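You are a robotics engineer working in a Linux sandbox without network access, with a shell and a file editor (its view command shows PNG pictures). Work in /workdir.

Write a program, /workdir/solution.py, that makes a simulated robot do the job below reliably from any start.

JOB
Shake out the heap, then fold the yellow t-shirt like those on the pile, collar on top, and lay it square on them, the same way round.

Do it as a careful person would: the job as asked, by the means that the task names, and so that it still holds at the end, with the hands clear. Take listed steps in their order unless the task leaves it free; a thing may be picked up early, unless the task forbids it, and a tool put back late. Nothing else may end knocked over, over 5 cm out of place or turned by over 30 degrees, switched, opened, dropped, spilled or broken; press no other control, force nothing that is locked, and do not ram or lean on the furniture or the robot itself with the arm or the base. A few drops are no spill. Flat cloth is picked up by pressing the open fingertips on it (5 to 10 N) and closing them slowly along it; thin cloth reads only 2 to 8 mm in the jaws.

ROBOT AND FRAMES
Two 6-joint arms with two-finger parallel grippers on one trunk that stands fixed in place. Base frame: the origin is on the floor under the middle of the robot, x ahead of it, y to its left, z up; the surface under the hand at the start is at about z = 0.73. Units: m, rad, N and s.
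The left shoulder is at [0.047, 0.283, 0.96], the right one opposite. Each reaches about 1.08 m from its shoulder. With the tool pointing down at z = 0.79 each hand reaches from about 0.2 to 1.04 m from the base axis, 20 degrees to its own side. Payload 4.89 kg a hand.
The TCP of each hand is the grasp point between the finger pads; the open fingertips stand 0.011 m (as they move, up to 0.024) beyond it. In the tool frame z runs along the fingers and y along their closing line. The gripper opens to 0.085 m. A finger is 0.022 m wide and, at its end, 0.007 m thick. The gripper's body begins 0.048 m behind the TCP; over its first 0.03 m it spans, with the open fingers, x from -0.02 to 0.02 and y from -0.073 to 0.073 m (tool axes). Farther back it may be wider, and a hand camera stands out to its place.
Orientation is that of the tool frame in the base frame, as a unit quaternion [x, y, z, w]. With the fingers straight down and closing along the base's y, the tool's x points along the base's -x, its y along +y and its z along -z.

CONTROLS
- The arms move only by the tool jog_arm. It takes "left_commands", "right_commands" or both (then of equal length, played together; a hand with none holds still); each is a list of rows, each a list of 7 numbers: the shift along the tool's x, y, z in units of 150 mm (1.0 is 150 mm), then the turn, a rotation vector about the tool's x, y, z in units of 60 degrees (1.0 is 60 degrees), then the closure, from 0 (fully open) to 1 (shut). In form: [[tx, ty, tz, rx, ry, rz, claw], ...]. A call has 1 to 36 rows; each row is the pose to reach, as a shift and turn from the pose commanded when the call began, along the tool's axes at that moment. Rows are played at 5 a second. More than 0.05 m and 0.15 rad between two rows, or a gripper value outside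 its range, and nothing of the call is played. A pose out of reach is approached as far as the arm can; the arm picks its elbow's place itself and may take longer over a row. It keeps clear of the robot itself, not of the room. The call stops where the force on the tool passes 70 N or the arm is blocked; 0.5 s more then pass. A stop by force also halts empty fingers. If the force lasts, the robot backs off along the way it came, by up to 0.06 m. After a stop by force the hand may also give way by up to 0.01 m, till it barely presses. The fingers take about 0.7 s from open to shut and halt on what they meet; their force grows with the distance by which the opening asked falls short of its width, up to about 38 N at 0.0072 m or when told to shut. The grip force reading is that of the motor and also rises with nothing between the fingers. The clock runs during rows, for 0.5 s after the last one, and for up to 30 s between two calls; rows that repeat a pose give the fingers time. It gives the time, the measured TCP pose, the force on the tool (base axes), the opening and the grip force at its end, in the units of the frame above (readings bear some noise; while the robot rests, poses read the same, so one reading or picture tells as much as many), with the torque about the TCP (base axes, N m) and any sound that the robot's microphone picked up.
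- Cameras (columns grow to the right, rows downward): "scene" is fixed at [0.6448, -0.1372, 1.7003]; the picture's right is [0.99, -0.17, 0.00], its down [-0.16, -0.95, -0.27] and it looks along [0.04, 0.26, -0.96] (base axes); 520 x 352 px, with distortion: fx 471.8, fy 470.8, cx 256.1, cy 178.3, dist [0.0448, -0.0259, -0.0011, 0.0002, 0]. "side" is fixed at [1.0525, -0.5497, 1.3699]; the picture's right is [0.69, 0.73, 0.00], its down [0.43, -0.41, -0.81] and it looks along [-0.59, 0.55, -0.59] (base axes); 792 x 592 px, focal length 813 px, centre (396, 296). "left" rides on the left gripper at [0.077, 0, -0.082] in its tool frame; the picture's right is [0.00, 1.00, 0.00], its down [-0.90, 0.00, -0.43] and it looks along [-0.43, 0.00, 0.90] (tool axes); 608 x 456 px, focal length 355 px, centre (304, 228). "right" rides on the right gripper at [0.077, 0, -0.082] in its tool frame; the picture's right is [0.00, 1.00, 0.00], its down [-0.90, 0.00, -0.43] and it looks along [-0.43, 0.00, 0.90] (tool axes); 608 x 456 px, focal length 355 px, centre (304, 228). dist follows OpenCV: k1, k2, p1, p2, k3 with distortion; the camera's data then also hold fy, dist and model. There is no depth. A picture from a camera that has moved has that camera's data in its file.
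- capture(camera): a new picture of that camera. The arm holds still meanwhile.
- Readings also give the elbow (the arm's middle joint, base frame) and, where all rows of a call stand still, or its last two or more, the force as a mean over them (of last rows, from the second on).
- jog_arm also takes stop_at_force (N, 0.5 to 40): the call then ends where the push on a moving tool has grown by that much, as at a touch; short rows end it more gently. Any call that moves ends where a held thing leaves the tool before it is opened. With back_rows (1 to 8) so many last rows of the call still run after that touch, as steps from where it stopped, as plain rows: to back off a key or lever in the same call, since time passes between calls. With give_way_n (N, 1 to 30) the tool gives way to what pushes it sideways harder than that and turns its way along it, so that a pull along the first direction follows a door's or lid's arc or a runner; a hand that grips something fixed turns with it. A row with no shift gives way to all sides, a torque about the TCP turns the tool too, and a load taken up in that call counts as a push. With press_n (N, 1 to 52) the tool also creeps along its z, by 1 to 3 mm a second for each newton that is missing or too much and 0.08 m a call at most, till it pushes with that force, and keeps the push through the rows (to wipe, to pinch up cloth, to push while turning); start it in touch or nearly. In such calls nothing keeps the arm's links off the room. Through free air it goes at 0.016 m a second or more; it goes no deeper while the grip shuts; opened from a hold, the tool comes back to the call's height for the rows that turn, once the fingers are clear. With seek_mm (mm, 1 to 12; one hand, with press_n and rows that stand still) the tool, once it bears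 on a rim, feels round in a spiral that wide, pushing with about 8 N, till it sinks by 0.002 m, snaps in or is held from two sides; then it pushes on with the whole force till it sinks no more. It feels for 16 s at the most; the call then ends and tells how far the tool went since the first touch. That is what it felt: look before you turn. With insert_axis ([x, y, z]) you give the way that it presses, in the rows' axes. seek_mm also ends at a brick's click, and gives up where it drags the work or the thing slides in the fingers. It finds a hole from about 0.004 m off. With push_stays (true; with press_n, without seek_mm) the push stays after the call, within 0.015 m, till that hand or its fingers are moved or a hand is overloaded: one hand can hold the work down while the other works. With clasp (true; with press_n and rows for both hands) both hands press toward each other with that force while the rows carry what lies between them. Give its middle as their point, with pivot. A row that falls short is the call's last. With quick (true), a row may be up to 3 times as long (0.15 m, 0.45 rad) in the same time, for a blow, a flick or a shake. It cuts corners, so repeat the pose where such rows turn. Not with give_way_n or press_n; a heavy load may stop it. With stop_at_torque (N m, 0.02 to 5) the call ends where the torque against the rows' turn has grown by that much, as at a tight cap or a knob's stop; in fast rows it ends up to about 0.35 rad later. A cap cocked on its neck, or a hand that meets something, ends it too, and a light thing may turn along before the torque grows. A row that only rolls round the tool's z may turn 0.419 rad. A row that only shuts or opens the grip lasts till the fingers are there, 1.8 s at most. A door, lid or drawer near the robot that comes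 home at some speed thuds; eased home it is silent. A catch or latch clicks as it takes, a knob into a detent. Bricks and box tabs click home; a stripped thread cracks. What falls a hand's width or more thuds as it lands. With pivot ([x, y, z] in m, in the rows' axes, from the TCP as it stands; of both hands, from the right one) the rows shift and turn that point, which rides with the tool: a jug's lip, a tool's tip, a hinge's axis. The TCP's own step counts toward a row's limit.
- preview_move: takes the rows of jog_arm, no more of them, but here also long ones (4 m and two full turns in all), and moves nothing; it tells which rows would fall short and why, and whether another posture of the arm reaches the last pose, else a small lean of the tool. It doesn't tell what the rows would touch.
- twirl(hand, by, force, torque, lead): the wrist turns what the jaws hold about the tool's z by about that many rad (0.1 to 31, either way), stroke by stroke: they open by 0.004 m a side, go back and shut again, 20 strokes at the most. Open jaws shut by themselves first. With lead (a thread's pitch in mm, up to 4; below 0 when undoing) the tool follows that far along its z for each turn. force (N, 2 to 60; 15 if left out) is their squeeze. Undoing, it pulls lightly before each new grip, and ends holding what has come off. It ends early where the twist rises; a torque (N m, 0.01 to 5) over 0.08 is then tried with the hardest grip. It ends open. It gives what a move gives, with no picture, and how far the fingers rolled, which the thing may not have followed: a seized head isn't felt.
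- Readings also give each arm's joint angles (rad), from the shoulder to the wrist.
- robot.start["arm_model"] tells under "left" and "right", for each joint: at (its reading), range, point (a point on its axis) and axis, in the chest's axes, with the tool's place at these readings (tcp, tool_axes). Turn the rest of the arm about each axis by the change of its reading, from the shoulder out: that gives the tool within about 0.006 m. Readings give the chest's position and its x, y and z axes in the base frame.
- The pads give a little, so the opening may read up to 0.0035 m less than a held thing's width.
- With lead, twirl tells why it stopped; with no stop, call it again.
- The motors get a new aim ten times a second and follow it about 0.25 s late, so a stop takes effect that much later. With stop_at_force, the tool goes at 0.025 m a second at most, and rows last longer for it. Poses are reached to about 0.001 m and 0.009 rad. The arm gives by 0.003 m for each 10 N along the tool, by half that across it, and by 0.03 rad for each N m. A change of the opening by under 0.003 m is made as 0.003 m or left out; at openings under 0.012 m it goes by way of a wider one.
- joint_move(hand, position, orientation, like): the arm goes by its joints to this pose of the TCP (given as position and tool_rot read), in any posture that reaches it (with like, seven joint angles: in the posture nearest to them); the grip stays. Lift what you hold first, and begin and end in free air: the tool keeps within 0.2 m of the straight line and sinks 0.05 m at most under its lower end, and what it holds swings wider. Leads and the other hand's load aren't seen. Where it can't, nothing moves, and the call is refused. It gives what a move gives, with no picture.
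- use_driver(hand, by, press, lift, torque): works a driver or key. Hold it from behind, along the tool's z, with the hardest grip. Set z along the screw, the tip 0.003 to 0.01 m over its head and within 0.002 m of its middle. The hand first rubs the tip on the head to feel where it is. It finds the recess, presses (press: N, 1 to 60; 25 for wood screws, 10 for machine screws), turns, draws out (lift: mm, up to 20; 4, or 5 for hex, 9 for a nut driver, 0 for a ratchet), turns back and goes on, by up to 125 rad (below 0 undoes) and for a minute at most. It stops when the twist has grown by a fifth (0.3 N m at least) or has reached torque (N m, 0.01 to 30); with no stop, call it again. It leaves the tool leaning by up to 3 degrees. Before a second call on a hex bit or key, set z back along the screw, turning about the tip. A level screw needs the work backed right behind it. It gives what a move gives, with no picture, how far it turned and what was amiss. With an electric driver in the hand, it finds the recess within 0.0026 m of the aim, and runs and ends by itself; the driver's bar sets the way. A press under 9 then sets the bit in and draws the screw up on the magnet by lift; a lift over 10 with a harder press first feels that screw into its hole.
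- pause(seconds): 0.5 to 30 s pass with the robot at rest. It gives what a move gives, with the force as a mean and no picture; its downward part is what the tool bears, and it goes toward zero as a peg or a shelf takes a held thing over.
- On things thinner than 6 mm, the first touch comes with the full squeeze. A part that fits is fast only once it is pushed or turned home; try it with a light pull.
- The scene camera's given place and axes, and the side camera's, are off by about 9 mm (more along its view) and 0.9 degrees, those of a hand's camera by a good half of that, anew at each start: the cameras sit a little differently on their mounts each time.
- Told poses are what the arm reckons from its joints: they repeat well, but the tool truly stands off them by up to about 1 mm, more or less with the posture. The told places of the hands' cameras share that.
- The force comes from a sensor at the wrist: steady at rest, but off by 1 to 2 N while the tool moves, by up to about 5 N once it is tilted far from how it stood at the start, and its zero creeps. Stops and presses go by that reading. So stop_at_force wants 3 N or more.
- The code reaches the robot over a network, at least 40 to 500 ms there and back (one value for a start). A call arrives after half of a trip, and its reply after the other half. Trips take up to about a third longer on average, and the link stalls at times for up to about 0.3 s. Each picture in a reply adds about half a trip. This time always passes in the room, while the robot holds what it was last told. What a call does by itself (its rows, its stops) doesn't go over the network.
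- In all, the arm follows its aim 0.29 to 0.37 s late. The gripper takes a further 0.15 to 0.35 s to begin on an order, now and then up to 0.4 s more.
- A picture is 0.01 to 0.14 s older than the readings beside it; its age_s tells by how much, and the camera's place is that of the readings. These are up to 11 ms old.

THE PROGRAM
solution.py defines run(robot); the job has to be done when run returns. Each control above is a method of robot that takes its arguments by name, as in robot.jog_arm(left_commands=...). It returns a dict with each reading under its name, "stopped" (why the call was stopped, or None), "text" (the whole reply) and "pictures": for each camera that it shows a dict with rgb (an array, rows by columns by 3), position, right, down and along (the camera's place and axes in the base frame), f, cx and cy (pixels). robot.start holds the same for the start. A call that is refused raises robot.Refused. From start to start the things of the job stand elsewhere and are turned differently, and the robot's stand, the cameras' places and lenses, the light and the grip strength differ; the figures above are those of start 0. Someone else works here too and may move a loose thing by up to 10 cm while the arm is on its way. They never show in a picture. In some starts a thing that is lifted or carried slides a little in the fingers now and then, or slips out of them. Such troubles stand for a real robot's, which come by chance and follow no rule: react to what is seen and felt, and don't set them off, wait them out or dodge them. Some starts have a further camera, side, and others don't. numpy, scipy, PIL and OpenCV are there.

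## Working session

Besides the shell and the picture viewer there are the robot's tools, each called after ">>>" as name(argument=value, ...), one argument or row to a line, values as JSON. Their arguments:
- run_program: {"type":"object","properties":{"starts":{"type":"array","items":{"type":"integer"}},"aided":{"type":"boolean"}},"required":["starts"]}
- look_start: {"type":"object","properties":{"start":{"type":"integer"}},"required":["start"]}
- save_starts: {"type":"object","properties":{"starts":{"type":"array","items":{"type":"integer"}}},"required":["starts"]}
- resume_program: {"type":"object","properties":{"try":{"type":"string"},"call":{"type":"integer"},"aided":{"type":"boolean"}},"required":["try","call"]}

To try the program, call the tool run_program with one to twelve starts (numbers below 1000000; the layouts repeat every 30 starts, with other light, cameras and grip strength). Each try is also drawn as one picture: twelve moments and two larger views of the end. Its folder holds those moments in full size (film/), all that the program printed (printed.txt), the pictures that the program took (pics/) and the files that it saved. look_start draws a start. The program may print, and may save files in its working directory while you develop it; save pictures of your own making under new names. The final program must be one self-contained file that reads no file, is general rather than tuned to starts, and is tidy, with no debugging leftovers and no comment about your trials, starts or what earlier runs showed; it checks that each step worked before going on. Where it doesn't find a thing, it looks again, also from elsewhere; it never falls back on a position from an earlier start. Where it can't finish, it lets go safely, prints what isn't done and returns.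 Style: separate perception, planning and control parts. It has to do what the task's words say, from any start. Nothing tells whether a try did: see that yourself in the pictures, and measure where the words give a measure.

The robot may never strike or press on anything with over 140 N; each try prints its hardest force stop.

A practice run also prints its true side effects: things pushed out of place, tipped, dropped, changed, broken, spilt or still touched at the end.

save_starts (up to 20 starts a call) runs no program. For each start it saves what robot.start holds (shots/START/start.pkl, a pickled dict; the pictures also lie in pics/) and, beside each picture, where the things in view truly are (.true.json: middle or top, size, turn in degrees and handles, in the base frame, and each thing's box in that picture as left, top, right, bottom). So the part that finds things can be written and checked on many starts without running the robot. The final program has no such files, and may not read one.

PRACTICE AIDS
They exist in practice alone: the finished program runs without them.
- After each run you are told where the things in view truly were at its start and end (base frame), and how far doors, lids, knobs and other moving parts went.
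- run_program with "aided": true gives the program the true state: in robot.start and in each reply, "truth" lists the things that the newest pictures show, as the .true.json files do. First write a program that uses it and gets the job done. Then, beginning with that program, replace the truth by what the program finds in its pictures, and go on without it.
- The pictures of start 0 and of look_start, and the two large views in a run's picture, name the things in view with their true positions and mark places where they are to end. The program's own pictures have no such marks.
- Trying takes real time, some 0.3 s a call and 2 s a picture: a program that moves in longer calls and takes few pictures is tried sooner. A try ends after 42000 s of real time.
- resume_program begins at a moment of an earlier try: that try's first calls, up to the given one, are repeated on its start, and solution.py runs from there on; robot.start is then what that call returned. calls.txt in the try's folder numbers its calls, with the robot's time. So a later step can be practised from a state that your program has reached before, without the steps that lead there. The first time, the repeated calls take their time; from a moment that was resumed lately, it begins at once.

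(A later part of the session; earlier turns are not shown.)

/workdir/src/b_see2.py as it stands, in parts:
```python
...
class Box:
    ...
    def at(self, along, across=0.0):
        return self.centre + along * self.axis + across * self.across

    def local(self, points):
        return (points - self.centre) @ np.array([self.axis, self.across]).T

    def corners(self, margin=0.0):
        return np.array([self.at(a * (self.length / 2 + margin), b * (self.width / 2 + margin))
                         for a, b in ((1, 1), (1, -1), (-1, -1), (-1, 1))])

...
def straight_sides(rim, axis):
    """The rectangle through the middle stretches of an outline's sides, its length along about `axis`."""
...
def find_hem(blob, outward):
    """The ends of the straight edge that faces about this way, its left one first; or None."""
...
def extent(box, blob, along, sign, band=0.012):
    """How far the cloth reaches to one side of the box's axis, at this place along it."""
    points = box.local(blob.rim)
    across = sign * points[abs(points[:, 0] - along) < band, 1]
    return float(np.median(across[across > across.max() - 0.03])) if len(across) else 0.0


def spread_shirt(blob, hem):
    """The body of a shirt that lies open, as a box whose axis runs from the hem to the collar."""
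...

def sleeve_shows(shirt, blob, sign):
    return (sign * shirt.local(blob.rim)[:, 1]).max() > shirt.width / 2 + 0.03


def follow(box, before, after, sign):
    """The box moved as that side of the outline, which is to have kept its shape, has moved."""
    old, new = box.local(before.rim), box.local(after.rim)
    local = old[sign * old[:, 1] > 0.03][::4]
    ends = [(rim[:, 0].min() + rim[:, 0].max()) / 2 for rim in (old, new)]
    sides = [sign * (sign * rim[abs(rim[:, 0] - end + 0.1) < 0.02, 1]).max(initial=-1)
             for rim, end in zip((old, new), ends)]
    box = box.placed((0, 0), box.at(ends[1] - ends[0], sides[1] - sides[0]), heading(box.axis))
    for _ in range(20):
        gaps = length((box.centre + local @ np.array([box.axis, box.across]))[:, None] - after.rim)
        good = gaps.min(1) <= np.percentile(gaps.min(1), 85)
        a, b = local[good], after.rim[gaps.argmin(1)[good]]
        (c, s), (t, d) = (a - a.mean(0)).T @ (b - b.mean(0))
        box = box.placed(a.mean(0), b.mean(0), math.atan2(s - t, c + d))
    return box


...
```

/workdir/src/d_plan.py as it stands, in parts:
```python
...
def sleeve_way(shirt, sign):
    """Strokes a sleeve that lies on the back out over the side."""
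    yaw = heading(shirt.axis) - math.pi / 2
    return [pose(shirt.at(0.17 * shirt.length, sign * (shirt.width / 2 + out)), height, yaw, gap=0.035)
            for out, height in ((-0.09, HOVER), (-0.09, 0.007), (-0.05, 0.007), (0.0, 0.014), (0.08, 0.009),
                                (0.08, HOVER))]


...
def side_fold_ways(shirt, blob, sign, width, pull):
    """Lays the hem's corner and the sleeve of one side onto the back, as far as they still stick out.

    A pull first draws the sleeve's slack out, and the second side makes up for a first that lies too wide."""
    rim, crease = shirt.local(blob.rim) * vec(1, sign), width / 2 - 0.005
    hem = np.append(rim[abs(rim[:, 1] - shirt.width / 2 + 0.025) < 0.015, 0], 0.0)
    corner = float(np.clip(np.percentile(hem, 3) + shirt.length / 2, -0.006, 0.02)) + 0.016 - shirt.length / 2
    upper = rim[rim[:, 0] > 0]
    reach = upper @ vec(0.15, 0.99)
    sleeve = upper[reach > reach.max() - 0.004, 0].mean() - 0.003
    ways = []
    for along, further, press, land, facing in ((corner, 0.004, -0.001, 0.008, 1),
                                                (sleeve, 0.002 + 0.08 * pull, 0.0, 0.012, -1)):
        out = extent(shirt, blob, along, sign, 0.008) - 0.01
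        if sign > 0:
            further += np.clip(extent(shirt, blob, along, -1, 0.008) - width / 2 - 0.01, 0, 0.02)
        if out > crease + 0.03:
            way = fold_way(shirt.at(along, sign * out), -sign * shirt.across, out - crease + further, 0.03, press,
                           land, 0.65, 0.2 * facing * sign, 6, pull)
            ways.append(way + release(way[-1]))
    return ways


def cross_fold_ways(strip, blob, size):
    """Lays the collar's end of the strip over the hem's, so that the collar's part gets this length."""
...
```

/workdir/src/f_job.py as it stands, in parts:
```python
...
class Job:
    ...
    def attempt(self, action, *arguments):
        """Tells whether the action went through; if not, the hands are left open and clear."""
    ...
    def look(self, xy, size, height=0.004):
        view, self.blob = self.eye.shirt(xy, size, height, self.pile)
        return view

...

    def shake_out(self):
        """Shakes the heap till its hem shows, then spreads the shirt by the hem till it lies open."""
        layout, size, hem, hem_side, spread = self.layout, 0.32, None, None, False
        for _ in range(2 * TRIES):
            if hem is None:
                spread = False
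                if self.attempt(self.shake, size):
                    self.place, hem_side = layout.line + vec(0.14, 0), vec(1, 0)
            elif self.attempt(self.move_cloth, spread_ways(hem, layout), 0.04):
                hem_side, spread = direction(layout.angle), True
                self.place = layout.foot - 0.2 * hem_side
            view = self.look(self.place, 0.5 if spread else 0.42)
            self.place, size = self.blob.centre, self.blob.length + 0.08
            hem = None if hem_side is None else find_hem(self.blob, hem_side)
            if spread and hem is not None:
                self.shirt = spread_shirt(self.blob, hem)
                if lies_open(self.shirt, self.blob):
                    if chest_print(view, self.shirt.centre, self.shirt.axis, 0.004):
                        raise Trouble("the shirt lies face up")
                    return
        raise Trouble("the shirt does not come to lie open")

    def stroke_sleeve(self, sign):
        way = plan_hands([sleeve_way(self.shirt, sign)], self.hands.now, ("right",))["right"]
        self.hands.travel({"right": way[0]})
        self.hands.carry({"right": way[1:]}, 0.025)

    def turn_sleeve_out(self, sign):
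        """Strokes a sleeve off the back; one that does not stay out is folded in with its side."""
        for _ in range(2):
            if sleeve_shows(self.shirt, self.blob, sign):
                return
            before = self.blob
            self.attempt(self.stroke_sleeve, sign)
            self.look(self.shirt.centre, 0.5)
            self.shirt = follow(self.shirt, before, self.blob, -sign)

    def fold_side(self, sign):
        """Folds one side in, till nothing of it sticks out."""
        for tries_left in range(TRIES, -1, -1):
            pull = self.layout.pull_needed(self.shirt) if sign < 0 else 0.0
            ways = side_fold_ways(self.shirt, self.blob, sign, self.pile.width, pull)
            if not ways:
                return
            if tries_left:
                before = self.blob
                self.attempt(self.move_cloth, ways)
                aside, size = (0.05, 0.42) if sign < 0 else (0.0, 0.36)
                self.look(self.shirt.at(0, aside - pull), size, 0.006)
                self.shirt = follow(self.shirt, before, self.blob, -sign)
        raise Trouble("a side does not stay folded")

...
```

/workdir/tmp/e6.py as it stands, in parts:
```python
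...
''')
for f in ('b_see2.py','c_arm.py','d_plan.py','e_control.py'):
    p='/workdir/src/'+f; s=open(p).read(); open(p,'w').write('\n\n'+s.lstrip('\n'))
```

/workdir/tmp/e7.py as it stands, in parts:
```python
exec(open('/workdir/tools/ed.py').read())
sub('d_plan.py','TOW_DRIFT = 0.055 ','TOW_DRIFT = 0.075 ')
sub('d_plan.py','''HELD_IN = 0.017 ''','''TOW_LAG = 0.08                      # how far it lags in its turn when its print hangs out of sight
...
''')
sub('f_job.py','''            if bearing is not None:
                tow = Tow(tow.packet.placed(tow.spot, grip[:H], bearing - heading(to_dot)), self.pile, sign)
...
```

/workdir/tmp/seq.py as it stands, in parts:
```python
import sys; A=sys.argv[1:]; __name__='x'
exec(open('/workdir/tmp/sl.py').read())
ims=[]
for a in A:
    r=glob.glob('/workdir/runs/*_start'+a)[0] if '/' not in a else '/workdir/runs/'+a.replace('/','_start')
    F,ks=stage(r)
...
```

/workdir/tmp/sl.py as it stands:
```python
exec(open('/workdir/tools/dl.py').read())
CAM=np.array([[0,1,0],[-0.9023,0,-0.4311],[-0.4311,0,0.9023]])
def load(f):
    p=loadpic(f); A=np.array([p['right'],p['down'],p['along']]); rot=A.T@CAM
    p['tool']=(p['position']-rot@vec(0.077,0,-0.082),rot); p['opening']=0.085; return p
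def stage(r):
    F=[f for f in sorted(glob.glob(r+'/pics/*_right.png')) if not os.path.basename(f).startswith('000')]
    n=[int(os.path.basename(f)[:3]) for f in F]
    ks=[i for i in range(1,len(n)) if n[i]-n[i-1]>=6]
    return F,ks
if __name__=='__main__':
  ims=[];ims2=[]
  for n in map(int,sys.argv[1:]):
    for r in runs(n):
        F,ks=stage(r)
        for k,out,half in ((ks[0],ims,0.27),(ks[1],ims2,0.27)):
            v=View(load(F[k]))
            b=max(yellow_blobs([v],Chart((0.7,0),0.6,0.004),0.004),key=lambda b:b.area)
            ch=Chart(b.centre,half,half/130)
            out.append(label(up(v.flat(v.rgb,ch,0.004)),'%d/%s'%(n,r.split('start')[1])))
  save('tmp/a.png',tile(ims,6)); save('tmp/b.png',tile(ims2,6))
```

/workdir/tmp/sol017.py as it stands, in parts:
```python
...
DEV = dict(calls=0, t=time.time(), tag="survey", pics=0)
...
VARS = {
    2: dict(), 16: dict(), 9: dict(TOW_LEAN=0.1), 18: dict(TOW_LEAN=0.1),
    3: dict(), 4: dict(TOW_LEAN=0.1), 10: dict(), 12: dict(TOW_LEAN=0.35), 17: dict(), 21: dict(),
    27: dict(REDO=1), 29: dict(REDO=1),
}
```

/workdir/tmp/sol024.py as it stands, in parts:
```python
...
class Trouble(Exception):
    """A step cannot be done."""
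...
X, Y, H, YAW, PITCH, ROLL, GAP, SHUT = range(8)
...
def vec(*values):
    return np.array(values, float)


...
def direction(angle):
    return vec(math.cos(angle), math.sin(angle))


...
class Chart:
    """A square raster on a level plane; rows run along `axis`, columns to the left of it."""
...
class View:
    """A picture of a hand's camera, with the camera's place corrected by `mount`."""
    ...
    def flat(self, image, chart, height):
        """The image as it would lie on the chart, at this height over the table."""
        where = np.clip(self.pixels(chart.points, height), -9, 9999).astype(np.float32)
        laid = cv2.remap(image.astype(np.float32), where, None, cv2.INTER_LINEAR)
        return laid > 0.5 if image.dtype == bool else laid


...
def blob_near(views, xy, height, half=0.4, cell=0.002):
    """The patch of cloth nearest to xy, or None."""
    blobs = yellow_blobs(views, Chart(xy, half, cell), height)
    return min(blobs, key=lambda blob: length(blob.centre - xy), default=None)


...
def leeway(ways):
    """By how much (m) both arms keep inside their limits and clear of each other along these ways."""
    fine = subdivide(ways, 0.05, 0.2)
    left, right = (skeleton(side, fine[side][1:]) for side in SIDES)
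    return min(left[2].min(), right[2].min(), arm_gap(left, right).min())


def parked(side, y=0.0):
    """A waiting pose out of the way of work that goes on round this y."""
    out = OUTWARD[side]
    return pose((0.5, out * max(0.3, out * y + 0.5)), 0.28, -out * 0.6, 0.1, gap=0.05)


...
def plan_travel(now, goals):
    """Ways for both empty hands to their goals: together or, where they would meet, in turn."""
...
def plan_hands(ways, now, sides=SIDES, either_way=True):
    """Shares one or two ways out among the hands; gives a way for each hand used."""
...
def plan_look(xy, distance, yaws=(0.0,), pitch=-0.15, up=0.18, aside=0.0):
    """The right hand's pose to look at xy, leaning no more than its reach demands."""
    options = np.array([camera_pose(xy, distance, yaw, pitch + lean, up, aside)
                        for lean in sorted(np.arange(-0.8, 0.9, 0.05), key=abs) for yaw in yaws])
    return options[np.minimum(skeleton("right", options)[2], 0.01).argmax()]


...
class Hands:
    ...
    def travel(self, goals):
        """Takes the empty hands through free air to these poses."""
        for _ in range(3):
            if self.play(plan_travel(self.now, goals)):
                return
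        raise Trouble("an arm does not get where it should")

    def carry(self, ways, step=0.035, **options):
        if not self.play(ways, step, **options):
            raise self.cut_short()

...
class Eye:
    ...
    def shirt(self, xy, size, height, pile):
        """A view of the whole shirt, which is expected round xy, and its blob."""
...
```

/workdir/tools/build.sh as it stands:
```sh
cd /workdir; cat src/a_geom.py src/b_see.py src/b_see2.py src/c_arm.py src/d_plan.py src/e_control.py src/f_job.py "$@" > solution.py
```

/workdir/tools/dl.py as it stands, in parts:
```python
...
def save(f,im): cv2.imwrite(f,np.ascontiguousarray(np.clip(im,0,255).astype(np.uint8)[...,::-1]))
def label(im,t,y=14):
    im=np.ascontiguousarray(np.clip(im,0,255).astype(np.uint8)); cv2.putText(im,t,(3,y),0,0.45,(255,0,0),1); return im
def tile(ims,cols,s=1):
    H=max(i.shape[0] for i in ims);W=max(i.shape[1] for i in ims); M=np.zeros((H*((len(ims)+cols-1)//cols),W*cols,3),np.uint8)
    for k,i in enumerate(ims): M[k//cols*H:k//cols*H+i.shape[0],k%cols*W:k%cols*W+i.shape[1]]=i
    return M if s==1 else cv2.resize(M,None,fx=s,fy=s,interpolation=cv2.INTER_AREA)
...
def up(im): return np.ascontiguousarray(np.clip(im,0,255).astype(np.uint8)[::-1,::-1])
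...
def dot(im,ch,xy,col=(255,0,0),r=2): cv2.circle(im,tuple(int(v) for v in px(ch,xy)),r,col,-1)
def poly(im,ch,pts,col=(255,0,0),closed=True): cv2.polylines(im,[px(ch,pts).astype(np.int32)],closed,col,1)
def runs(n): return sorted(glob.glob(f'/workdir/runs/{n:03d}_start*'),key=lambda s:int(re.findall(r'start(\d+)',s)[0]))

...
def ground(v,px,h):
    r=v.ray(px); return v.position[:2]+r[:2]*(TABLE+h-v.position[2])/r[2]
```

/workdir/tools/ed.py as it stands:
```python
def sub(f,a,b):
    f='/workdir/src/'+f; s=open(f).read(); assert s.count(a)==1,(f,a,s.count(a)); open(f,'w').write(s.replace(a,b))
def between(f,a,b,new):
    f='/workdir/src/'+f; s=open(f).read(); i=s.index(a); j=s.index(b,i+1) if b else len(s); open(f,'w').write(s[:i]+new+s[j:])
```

View /workdir/tmp/a.png

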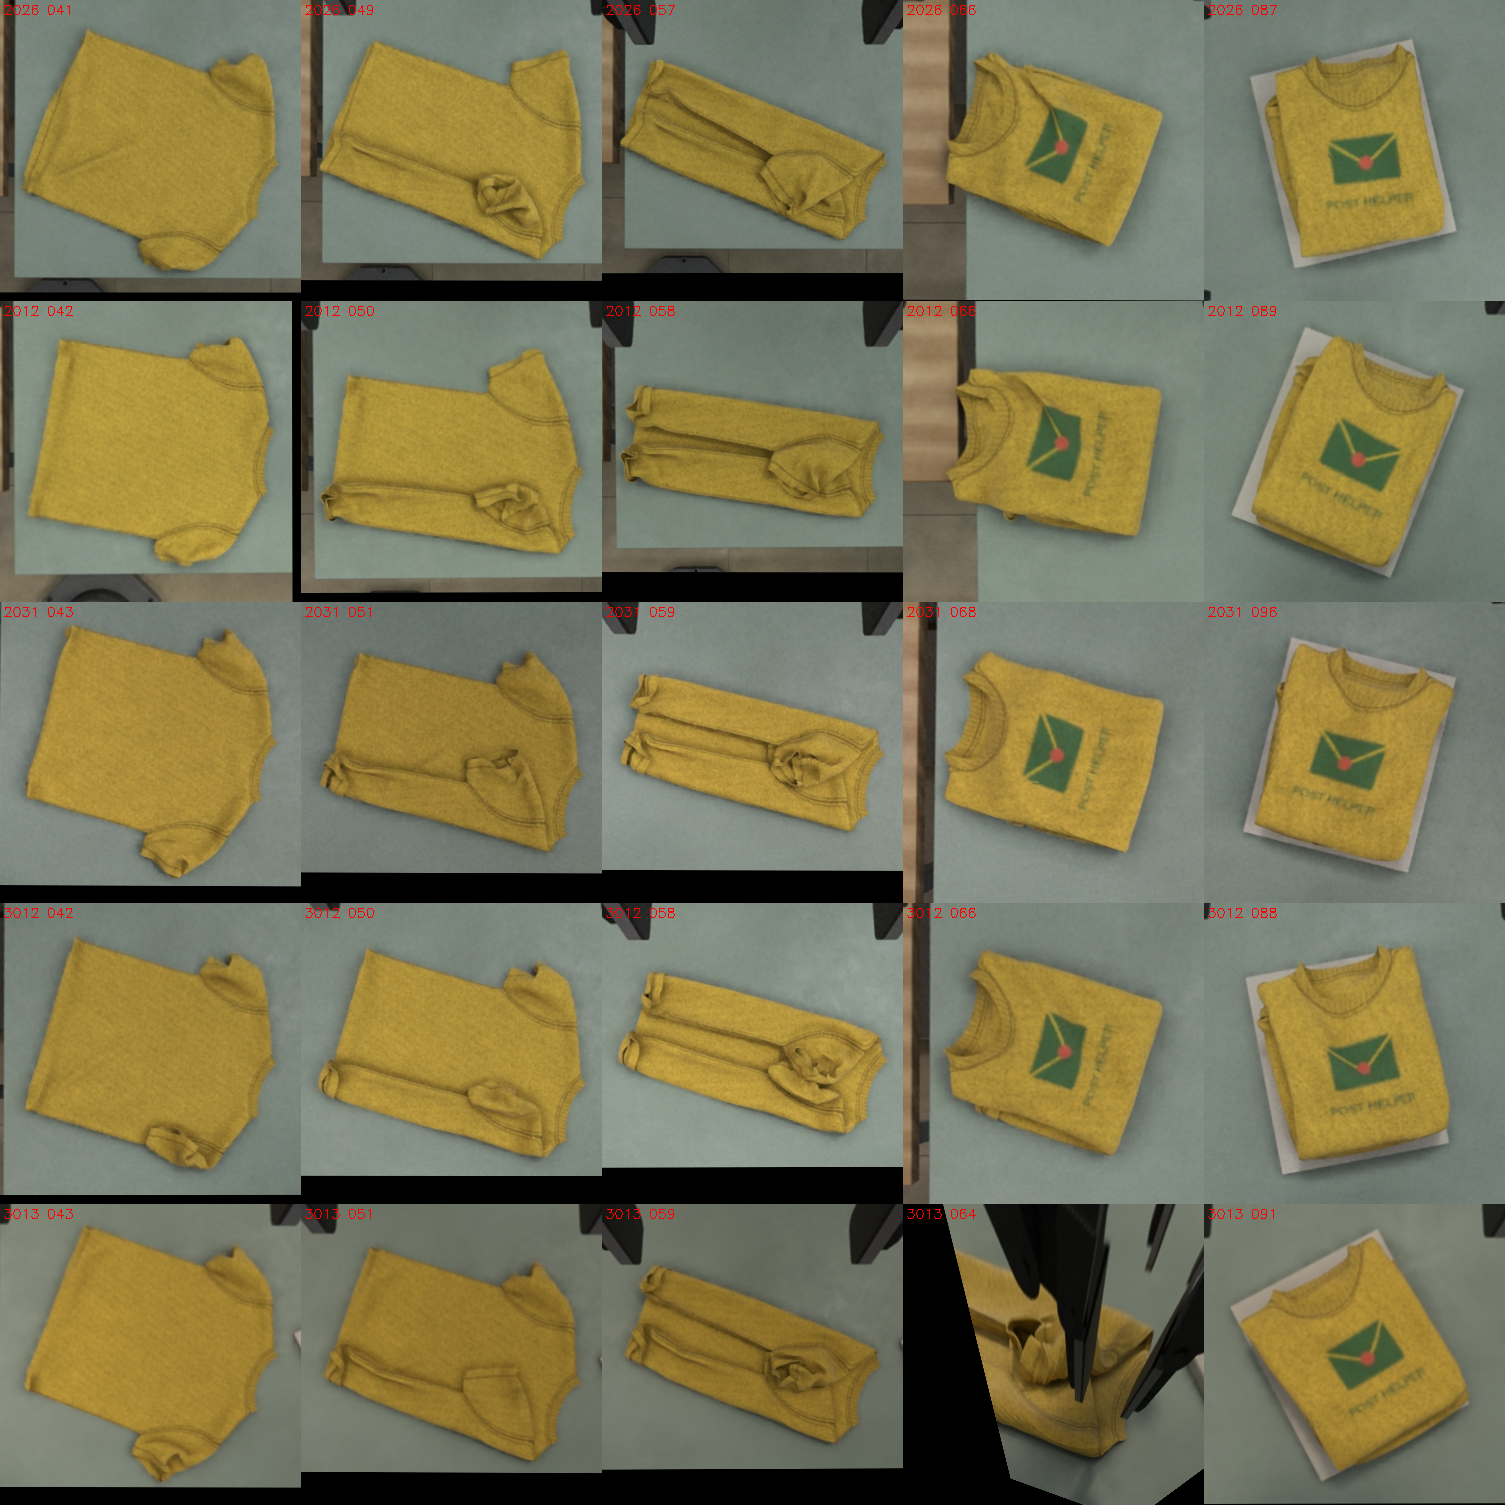

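```bash
cd /workdir; cat > tmp/sl3.py <<'E'
import sys; A=sys.argv[1:]; __name__='x'
exec(open('/workdir/tmp/sl.py').read())
rows=[]
for n in map(int,A):
    for r in runs(n):
        F,ks=stage(r)
        def blob(k,h):
            v=View(load(F[k])); return v,blob_near([v],ground(v,vec(304,150),h),h,0.44)
        try:
            k=ks[1]; v,b=blob(k,0.004)
            if not b.whole: k+=1; v,b=blob(k,0.004)
            s=spread_shirt(b,find_hem(b,direction(1.35))); loc=s.local(b.rim)
            near=(-loc[:,1]).max()-s.width/2
            v1,b1=blob(k+2,0.006); s1=follow(s,b,b1,1); pull=-(s1.centre-s.centre)@s.across
            far=(s1.local(b1.rim)[:,1]).max()-s.width/2
            v2,b2=blob(k+4,0.006); s2=follow(s1,b1,b2,-1)
            rows.append((near,'%-10s near %3.0f pull %3.0f far %3.0f | F1 %s | F2 near %s far %s'%(r.split('/')[-1].replace('_start','/'),1000*near,1000*pull,1000*far,
              ' '.join('%3.0f'%(1000*extent(s1,b1,u,-1)) for u in (-0.15,0,0.08,0.15)),' '.join('%3.0f'%(1000*extent(s2,b2,u,-1)) for u in (-0.15,0.15)),' '.join('%3.0f'%(1000*extent(s2,b2,u,1)) for u in (-0.15,0.15)))))
        except Exception as e: print(r,e)
for _,t in sorted(rows): print(t)
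E
python3 tmp/sl3.py 21 22 23 24
```

```text
024/3019   near   8 pull  -5 far  48 | F1 156 155 164 154 | F2 near 159 149 far 153 156
024/3012   near  20 pull   5 far  55 | F1  90  94  94  96 | F2 near  89  96 far  80  80
022/1061   near  38 pull   4 far  57 | F1  83  83  82  84 | F2 near  81  85 far  82  85
023/2026   near  38 pull  81 far 103 | F1  83  77  74  77 | F2 near  80  75 far  78  84
021/44     near  39 pull   3 far  64 | F1  81  83  85  86 | F2 near  79  87 far  88  91
023/2012   near  39 pull  78 far  90 | F1  80  79  79  79 | F2 near  80  79 far  80  83
024/3006   near  42 pull   4 far  55 | F1  79  78  80  82 | F2 near  77  82 far  79  82
024/3007   near  42 pull  91 far  91 | F1  78  75  75  80 | F2 near  77  79 far  80  81
024/3014   near  43 pull   5 far  52 | F1  78  79  79  82 | F2 near  77  81 far  82  81
023/2037   near  43 pull   6 far  69 | F1  82  82  82  83 | F2 near  81  82 far  88  88
023/2030   near  43 pull   3 far  65 | F1  76  79  80  82 | F2 near  77  82 far  79  86
023/2019   near  43 pull   6 far  62 | F1  81  81  81  82 | F2 near  80  81 far  83  89
022/1075   near  44 pull   3 far  54 | F1  73  80  81  84 | F2 near  72  83 far  92  93
022/1116   near  45 pull   9 far  67 | F1  77  92  95  99 | F2 near  74  98 far  92  85
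022/1027   near  45 pull  86 far  92 | F1  83  84  83  86 | F2 near  83  84 far  83  90
022/1003   near  45 pull   4 far  65 | F1  81  82  83  85 | F2 near  80  84 far  92  98
023/2013   near  46 pull   6 far  60 | F1  78  80  79  82 | F2 near  77  82 far  81  85
024/3000   near  46 pull  77 far  92 | F1  85  81  80  81 | F2 near  85  80 far  78  86
024/3001   near  48 pull   5 far  68 | F1  79  78  79  80 | F2 near  75  79 far  83  90
022/1034   near  48 pull   3 far  61 | F1  74  79  81  84 | F2 near  72  82 far  84  93
021/49     near  49 pull   8 far  44 | F1  77  79  81  85 | F2 near  76  85 far  82  90
021/31     near  49 pull   4 far  53 | F1  83  87  88  91 | F2 near  82  90 far  81  83
021/52     near  49 pull   4 far  49 | F1  82  88  89  91 | F2 near  83  91 far  94  85
024/3010   near  51 pull   4 far  68 | F1  89  89  88  88 | F2 near  85  89 far  84  91
022/1099   near  51 pull   5 far  48 | F1  80  84  87  92 | F2 near  79  91 far  91  92
024/3011   near  52 pull   5 far  68 | F1  87  86  84  87 | F2 near  86  86 far  82  93
024/3015   near  58 pull   2 far  66 | F1  83  85  84  83 | F2 near  79  84 far  86  86
021/55     near  58 pull   5 far  47 | F1  81  90  90  93 | F2 near  79  93 far  87  89
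022/1012   near  59 pull   1 far  46 | F1  88  87  91  94 | F2 near  87  93 far  93  92
021/30     near  62 pull  74 far  74 | F1  82  95  99 106 | F2 near  83 105 far  82  85
024/3008   near  63 pull  10 far  62 | F1  85  89  89  93 | F2 near  81  92 far  84  89
023/2028   near  64 pull   5 far  68 | F1  79  86  86  86 | F2 near  77  86 far  85  89
021/41     near  69 pull   4 far  39 | F1  77  81  82  84 | F2 near  76  83 far  82  85
023/2014   near  70 pull   5 far  66 | F1  85  91  92  96 | F2 near  84  95 far  88  87
023/2015   near  72 pull  66 far  88 | F1  89  91  94 100 | F2 near  89  99 far  80  83
024/3013   near  72 pull   6 far  65 | F1  80  87  86  90 | F2 near  79  89 far  83  84
021/43     near  73 pull   4 far  47 | F1  84  92  91  95 | F2 near  82  94 far  81  88
023/2031   near  73 pull   5 far  67 | F1  75  80  82  85 | F2 near  74  84 far  88  88
022/1046   near  73 pull   4 far  54 | F1  77  82  87  91 | F2 near  73  91 far  87  94
021/45     near  74 pull  14 far  53 | F1  81  86  87  91 | F2 near  80  90 far  83  83
022/1058   near  75 pull   9 far  51 | F1  87  92  95 100 | F2 near  86  99 far  82  85
021/54     near  76 pull   4 far  60 | F1  84  90  91  94 | F2 near  84  93 far  89  85
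022/1080   near  76 pull  78 far  85 | F1  85  87  89  95 | F2 near  84  93 far  78  80
023/2033   near  77 pull   4 far  55 | F1  79  84  86  92 | F2 near  78  91 far  82  91
021/36     near  77 pull   0 far  69 | F1  84  92  93  93 | F2 near  82  94 far  83  88
023/2027   near  79 pull   9 far  64 | F1  83  91  90  93 | F2 near  82  92 far  80  90
022/1129   near  80 pull   3 far  59 | F1  83  93  97 102 | F2 near  76 102 far  88  86
021/58     near  83 pull   7 far  55 | F1  85  95  97  99 | F2 near  85  99 far  87  91
```

```bash
cd /workdir; cat > tmp/sl4.py <<'E'
import sys; A=sys.argv[1:]; __name__='x'
exec(open('/workdir/tmp/sl.py').read())
ims=[]
for a in A:
    r='/workdir/runs/'+a.replace('/','_start'); F,ks=stage(r)
    def blob(k,h):
        v=View(load(F[k])); return v,blob_near([v],ground(v,vec(304,150),h),h,0.44)
    k=ks[1]; v,b=blob(k,0.004)
    if not b.whole: k+=1; v,b=blob(k,0.004)
    s=spread_shirt(b,find_hem(b,direction(1.35)))
    v1,b1=blob(k+2,0.006); s1=follow(s,b,b1,1)
    v2,b2=blob(k+4,0.006); s2=follow(s1,b1,b2,-1)
    strip=straight_sides(b2.rim,s2.axis)
    ch=Chart(strip.at(0.1),0.13,0.001,strip.axis); im=up(v2.flat(v2.rgb,ch,0.006)); poly(im,ch,strip.corners())
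    for w in cross_fold_ways(strip,b2,0.214): dot(im,ch,w[0][:2],(0,0,255),3)
    ims.append(label(im,a+' w%.0f'%(1000*strip.width)))
    v3,b3=blob(k+6,0.012)
    ch=Chart(b3.centre,0.13,0.001,-strip.axis); ims.append(label(up(v3.flat(v3.rgb,ch,0.015)),a))
save('tmp/a.png',tile(ims,6))
E
python3 tmp/sl4.py 023/2026 023/2012 024/3007 022/1027 024/3000 021/30 023/2015 022/1080 024/3006 024/3014 022/1003 022/1058 023/2014 024/3011 023/2031 && echo ok
```

```text
ok
```

View /workdir/tmp/a.png

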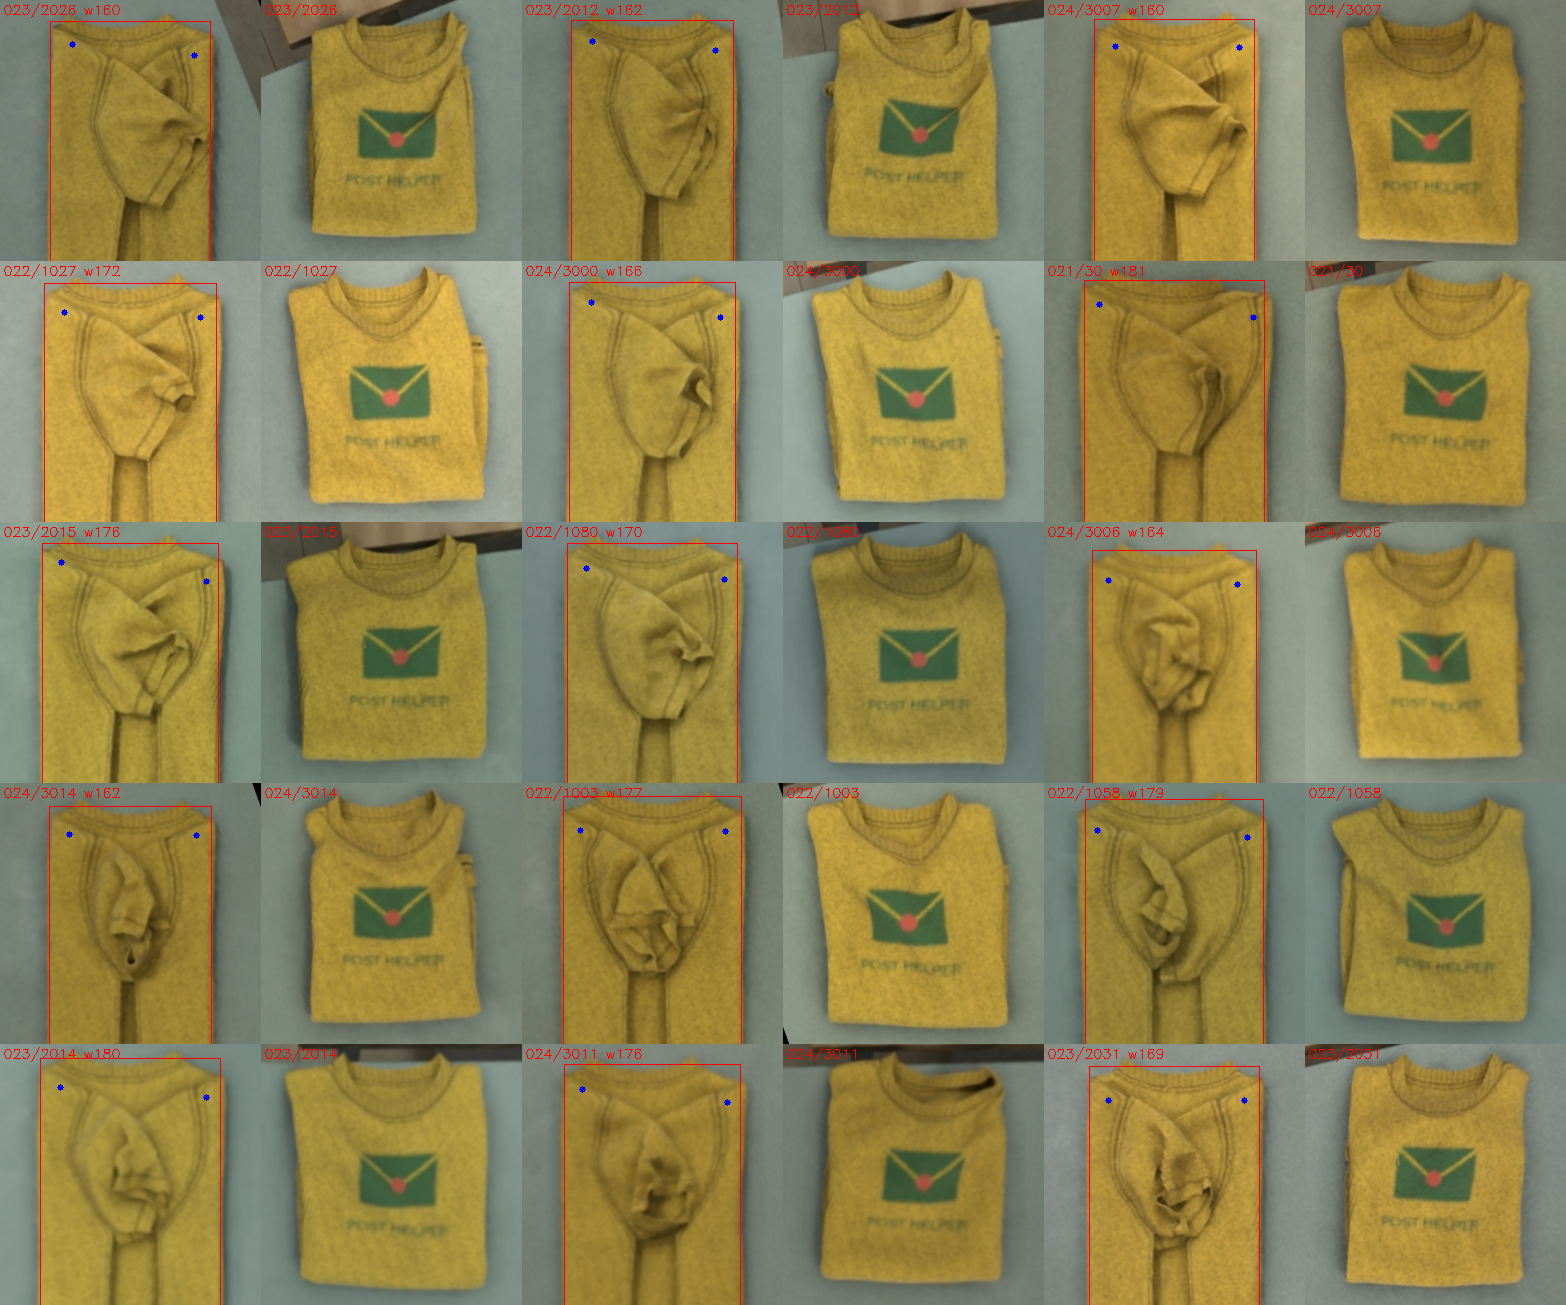

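```bash
cd /workdir; python3 - <<'E'
exec(open('/workdir/tools/ed.py').read())
between('b_see2.py','def sleeve_shows','def follow','''def sleeve_reach(shirt, blob, sign):
    """How far the cloth of one side stands out beyond the body."""
    return (sign * shirt.local(blob.rim)[:, 1]).max() - shirt.width / 2


''')
between('f_job.py','    def stroke_sleeve','    def fold_side(self','')
sub('f_job.py','    def shake_out(self):','''    def stroke_sleeve(self, sign):
        way = plan_hands([sleeve_way(self.shirt, sign)], self.hands.now, ("right",))["right"]
        self.hands.travel({"right": way[0]})
        self.hands.carry({"right": way[1:]}, 0.025)

    def lay_out_sleeves(self):
        """Strokes a sleeve that lies on the back off it; tells whether both sleeves show then."""
        for sign in (-1, 1, -1, 1):
            if sleeve_reach(self.shirt, self.blob, sign) < 0.03:
                before = self.blob
                self.attempt(self.stroke_sleeve, sign)
                self.look(self.shirt.centre, 0.55)
                self.shirt = follow(self.shirt, before, self.blob, -sign)
        return min(sleeve_reach(self.shirt, self.blob, sign) for sign in (-1, 1)) > 0.015

    def shake_out(self):''')
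sub('f_job.py','''                        raise Trouble("the shirt lies face up")
                    return
''','''                        raise Trouble("the shirt lies face up")
                    if self.lay_out_sleeves():
                        return
''')
sub('d_plan.py','''    A pull first draws the sleeve's slack out, and the second side makes up for a first that lies too wide."""''',
'''    A short sleeve is pleated and is pinched nearer its root; a long one has slack, which a pull draws out.
    The second side makes up for a first that lies too wide."""''')
sub('d_plan.py','''    ways = []
    for along, further, press, land, facing in ((corner, 0.004, -0.001, 0.008, 1),
                                                (sleeve, 0.002 + 0.08 * pull, 0.0, 0.012, -1)):
''','''    slack = np.interp(sleeve_reach(shirt, blob, sign), (0.043, 0.055), (-0.002, 0.002 + 0.12 * pull))
    ways = []
    for along, further, press, land, facing in ((corner, 0.004, -0.001, 0.008, 1), (sleeve, slack, 0.0, 0.012, -1)):
''')
E
cat > tmp/reach.py <<'E'
import sys; A=sys.argv[1:]; __name__='x'
exec(open('/workdir/tmp/sl.py').read())
now={'left':parked('left',-0.2),'right':plan_look(vec(0.6,-0.2),0.66,(0.0,1.57))}
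for n in map(int,A):
    for r in runs(n):
        F,ks=stage(r)
        v=View(load(F[ks[1]])); b=blob_near([v],ground(v,vec(304,150),0.004),0.004,0.44)
        s=spread_shirt(b,find_hem(b,direction(1.35))); out=[]
        for sign in (-1,1):
            try:
                w=plan_hands([sleeve_way(s,sign)],now,('right',))['right']
                plan_travel(now,{'right':w[0]})
                out.append('end %s yaw %5.2f pitch %5.2f..%5.2f margin %6.3f'%(w[-1,:2].round(2),w[0,YAW],w[:,PITCH].min(),w[:,PITCH].max(),leeway({'right':w,'left':np.array([now['left']]*len(w))})))
            except Trouble as t: out.append(str(t))
        print(r[-4:],' | '.join(out))
E
python3 tmp/reach.py 22 23 24
```

```text
1003 end [ 0.33 -0.1 ] yaw -0.36 pitch -0.00..-0.00 margin  0.015 | end [ 0.78 -0.27] yaw -0.36 pitch -0.00..-0.00 margin  0.068
1012 end [ 0.33 -0.2 ] yaw -0.23 pitch -0.15..-0.15 margin  0.036 | end [ 0.8  -0.31] yaw -0.23 pitch -0.00..-0.00 margin  0.068
1027 end [ 0.35 -0.06] yaw -0.02 pitch -0.00..-0.00 margin  0.034 | end [ 0.82 -0.06] yaw -0.02 pitch -0.00..-0.00 margin  0.067
1034 end [ 0.33 -0.1 ] yaw -0.34 pitch -0.15..-0.15 margin  0.047 | end [ 0.78 -0.26] yaw -0.34 pitch -0.00..-0.00 margin  0.068
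1046 end [ 0.32 -0.24] yaw -0.31 pitch -0.15..-0.15 margin  0.003 | end [ 0.77 -0.39] yaw -0.31 pitch -0.00..-0.00 margin  0.068
1058 end [ 0.38 -0.19] yaw -0.17 pitch -0.00..-0.00 margin  0.053 | end [ 0.85 -0.27] yaw -0.17 pitch -0.00..-0.00 margin  0.068
1061 end [ 0.4  -0.19] yaw -0.03 pitch -0.00..-0.00 margin  0.068 | end [ 0.88 -0.2 ] yaw -0.03 pitch -0.00..-0.00 margin  0.061
1075 end [ 0.41 -0.2 ] yaw  0.02 pitch -0.00..-0.00 margin  0.068 | end [ 0.89 -0.19] yaw  0.02 pitch -0.00..-0.00 margin  0.049
1080 end [ 0.41 -0.23] yaw -0.25 pitch -0.00..-0.00 margin  0.060 | end [ 0.87 -0.35] yaw -0.25 pitch -0.00..-0.00 margin  0.068
1099 end [ 0.33 -0.2 ] yaw -0.26 pitch -0.15..-0.15 margin  0.039 | end [ 0.8  -0.32] yaw -0.26 pitch -0.00..-0.00 margin  0.068
1116 end [ 0.33 -0.2 ] yaw -0.26 pitch -0.15..-0.15 margin  0.036 | end [ 0.79 -0.33] yaw -0.26 pitch -0.00..-0.00 margin  0.068
1129 end [ 0.34 -0.21] yaw -0.23 pitch -0.15..-0.15 margin  0.040 | end [ 0.8  -0.31] yaw -0.23 pitch -0.00..-0.00 margin  0.068
2012 end [ 0.42 -0.3 ] yaw -0.18 pitch -0.00..-0.00 margin  0.044 | end [ 0.9  -0.39] yaw -0.18 pitch -0.00..-0.00 margin  0.068
2013 end [ 0.42 -0.2 ] yaw  0.02 pitch -0.00..-0.00 margin  0.068 | end [ 0.89 -0.2 ] yaw  0.02 pitch -0.00..-0.00 margin  0.043
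2014 end [ 0.41 -0.19] yaw -0.02 pitch -0.00..-0.00 margin  0.068 | end [ 0.89 -0.2 ] yaw -0.02 pitch -0.00..-0.00 margin  0.052
2015 end [ 0.42 -0.3 ] yaw -0.19 pitch -0.00..-0.00 margin  0.040 | end [ 0.89 -0.39] yaw -0.19 pitch -0.00..-0.00 margin  0.068
2019 end [ 0.33 -0.21] yaw -0.26 pitch -0.15..-0.15 margin  0.027 | end [ 0.79 -0.33] yaw -0.26 pitch -0.00..-0.00 margin  0.068
2026 end [ 0.39 -0.31] yaw -0.41 pitch -0.15..-0.15 margin  0.040 | end [ 0.82 -0.5 ] yaw -0.41 pitch -0.00..-0.00 margin  0.068
2027 end [ 0.33 -0.21] yaw -0.23 pitch -0.15..-0.15 margin  0.029 | end [ 0.8  -0.32] yaw -0.23 pitch -0.00..-0.00 margin  0.068
2028 end [ 0.31 -0.35] yaw -0.24 pitch -0.45..-0.15 margin  0.024 | end [ 0.77 -0.46] yaw -0.24 pitch -0.00..-0.00 margin  0.068
2030 end [ 0.36 -0.17] yaw  0.00 pitch -0.00..-0.00 margin  0.037 | end [ 0.84 -0.17] yaw  0.00 pitch -0.00..-0.00 margin  0.068
2031 end [ 0.34 -0.21] yaw -0.25 pitch -0.15..-0.15 margin  0.032 | end [ 0.8  -0.33] yaw -0.25 pitch -0.00..-0.00 margin  0.068
2033 end [ 0.35 -0.13] yaw -0.01 pitch -0.00..-0.00 margin  0.027 | end [ 0.82 -0.14] yaw -0.01 pitch -0.00..-0.00 margin  0.068
2037 end [ 0.34 -0.18] yaw -0.25 pitch -0.15..-0.15 margin  0.051 | end [ 0.81 -0.31] yaw -0.25 pitch -0.00..-0.00 margin  0.068
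3000 end [ 0.41 -0.22] yaw -0.29 pitch -0.00..-0.00 margin  0.067 | end [ 0.86 -0.35] yaw -0.29 pitch -0.00..-0.00 margin  0.068
3001 end [ 0.32 -0.2 ] yaw -0.28 pitch -0.15..-0.15 margin  0.026 | end [ 0.78 -0.33] yaw -0.28 pitch -0.00..-0.00 margin  0.068
3006 end [ 0.35 -0.21] yaw -0.24 pitch -0.00..-0.00 margin  0.015 | end [ 0.81 -0.33] yaw -0.24 pitch -0.00..-0.00 margin  0.068
3007 end [ 0.37 -0.07] yaw  0.01 pitch -0.00..-0.00 margin  0.052 | end [ 0.85 -0.06] yaw  0.01 pitch -0.00..-0.00 margin  0.044
3008 end [ 0.38 -0.18] yaw -0.18 pitch -0.00..-0.00 margin  0.050 | end [ 0.85 -0.27] yaw -0.18 pitch -0.00..-0.00 margin  0.068
3010 end [ 0.4 -0.2] yaw -0.01 pitch -0.00..-0.00 margin  0.060 | end [ 0.88 -0.21] yaw -0.01 pitch -0.00..-0.00 margin  0.064
3011 end [ 0.4  -0.19] yaw -0.04 pitch -0.00..-0.00 margin  0.068 | end [ 0.88 -0.21] yaw -0.04 pitch -0.00..-0.00 margin  0.065
3012 end [ 0.32 -0.21] yaw -0.27 pitch -0.15..-0.15 margin  0.023 | end [ 0.78 -0.33] yaw -0.27 pitch -0.00..-0.00 margin  0.068
3013 end [ 0.33 -0.1 ] yaw -0.36 pitch -0.15..-0.15 margin  0.045 | end [ 0.77 -0.26] yaw -0.36 pitch -0.00..-0.00 margin  0.068
3014 end [ 0.33 -0.09] yaw -0.35 pitch -0.00..-0.00 margin  0.014 | end [ 0.78 -0.26] yaw -0.35 pitch -0.00..-0.00 margin  0.068
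3015 end [ 0.38 -0.19] yaw -0.16 pitch -0.00..-0.00 margin  0.052 | end [ 0.85 -0.27] yaw -0.16 pitch -0.00..-0.00 margin  0.068
3019 end [ 0.34 -0.2 ] yaw -0.25 pitch -0.15..-0.15 margin  0.038 | end [ 0.79 -0.32] yaw -0.25 pitch -0.00..-0.00 margin  0.068
```

```bash
cd /workdir; sh tools/build.sh; python3 -c "import solution"; python3 -m pyflakes solution.py 2>&1 | head; awk 'length>120' solution.py; grep -c "DEV\|VARS\|GO_ON" solution.py; diff tmp/sol024.py solution.py
```

```text
python3.13: No module named pyflakes
0
429,432c429,435
<     """Whether the shirt shows its full length and both sleeves."""
<     across = shirt.local(blob.rim)[:, 1]
<     sleeves = min(across.max(), -across.min()) - shirt.width / 2
<     return shirt.length > 1.17 * shirt.width and sleeves > 0.015 and blob.area > 0.96 * shirt.length * shirt.width
---
>     """Whether the shirt's body shows in its full length and width."""
>     return shirt.length > 1.17 * shirt.width and blob.area > 0.96 * shirt.length * shirt.width
> 
> 
> def sleeve_reach(shirt, blob, sign):
>     """How far the cloth of one side stands out beyond the body."""
>     return (sign * shirt.local(blob.rim)[:, 1]).max() - shirt.width / 2
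797a801,808
> def sleeve_way(shirt, sign):
>     """Strokes a sleeve that lies on the back out over the side."""
>     yaw = heading(shirt.axis) - math.pi / 2
>     return [pose(shirt.at(0.17 * shirt.length, sign * (shirt.width / 2 + out)), height, yaw, gap=0.035)
>             for out, height in ((-0.09, HOVER), (-0.09, 0.007), (-0.05, 0.007), (0.0, 0.014), (0.08, 0.009),
>                                 (0.08, HOVER))]
> 
> 
814c825,826
<     A pull first draws the sleeve's slack out, and the second side makes up for a first that lies too wide."""
---
>     A short sleeve is pleated and is pinched nearer its root; a long one has slack, which a pull draws out.
>     The second side makes up for a first that lies too wide."""
820a833
>     slack = np.interp(sleeve_reach(shirt, blob, sign), (0.043, 0.055), (-0.002, 0.002 + 0.12 * pull))
822,823c835
<     for along, further, press, land, facing in ((corner, 0.004, -0.001, 0.008, 1),
<                                                 (sleeve, 0.002 + 0.08 * pull, 0.0, 0.012, -1)):
---
>     for along, further, press, land, facing in ((corner, 0.004, -0.001, 0.008, 1), (sleeve, slack, 0.0, 0.012, -1)):
1140a1153,1167
>     def stroke_sleeve(self, sign):
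>         way = plan_hands([sleeve_way(self.shirt, sign)], self.hands.now, ("right",))["right"]
>         self.hands.travel({"right": way[0]})
>         self.hands.carry({"right": way[1:]}, 0.025)
> 
>     def lay_out_sleeves(self):
>         """Strokes a sleeve that lies on the back off it; tells whether both sleeves show then."""
>         for sign in (-1, 1, -1, 1):
>             if sleeve_reach(self.shirt, self.blob, sign) < 0.03:
>                 before = self.blob
>                 self.attempt(self.stroke_sleeve, sign)
>                 self.look(self.shirt.centre, 0.55)
>                 self.shirt = follow(self.shirt, before, self.blob, -sign)
>         return min(sleeve_reach(self.shirt, self.blob, sign) for sign in (-1, 1)) > 0.015
> 
1160c1187,1188
<                     return
---
>                     if self.lay_out_sleeves():
>                         return
```

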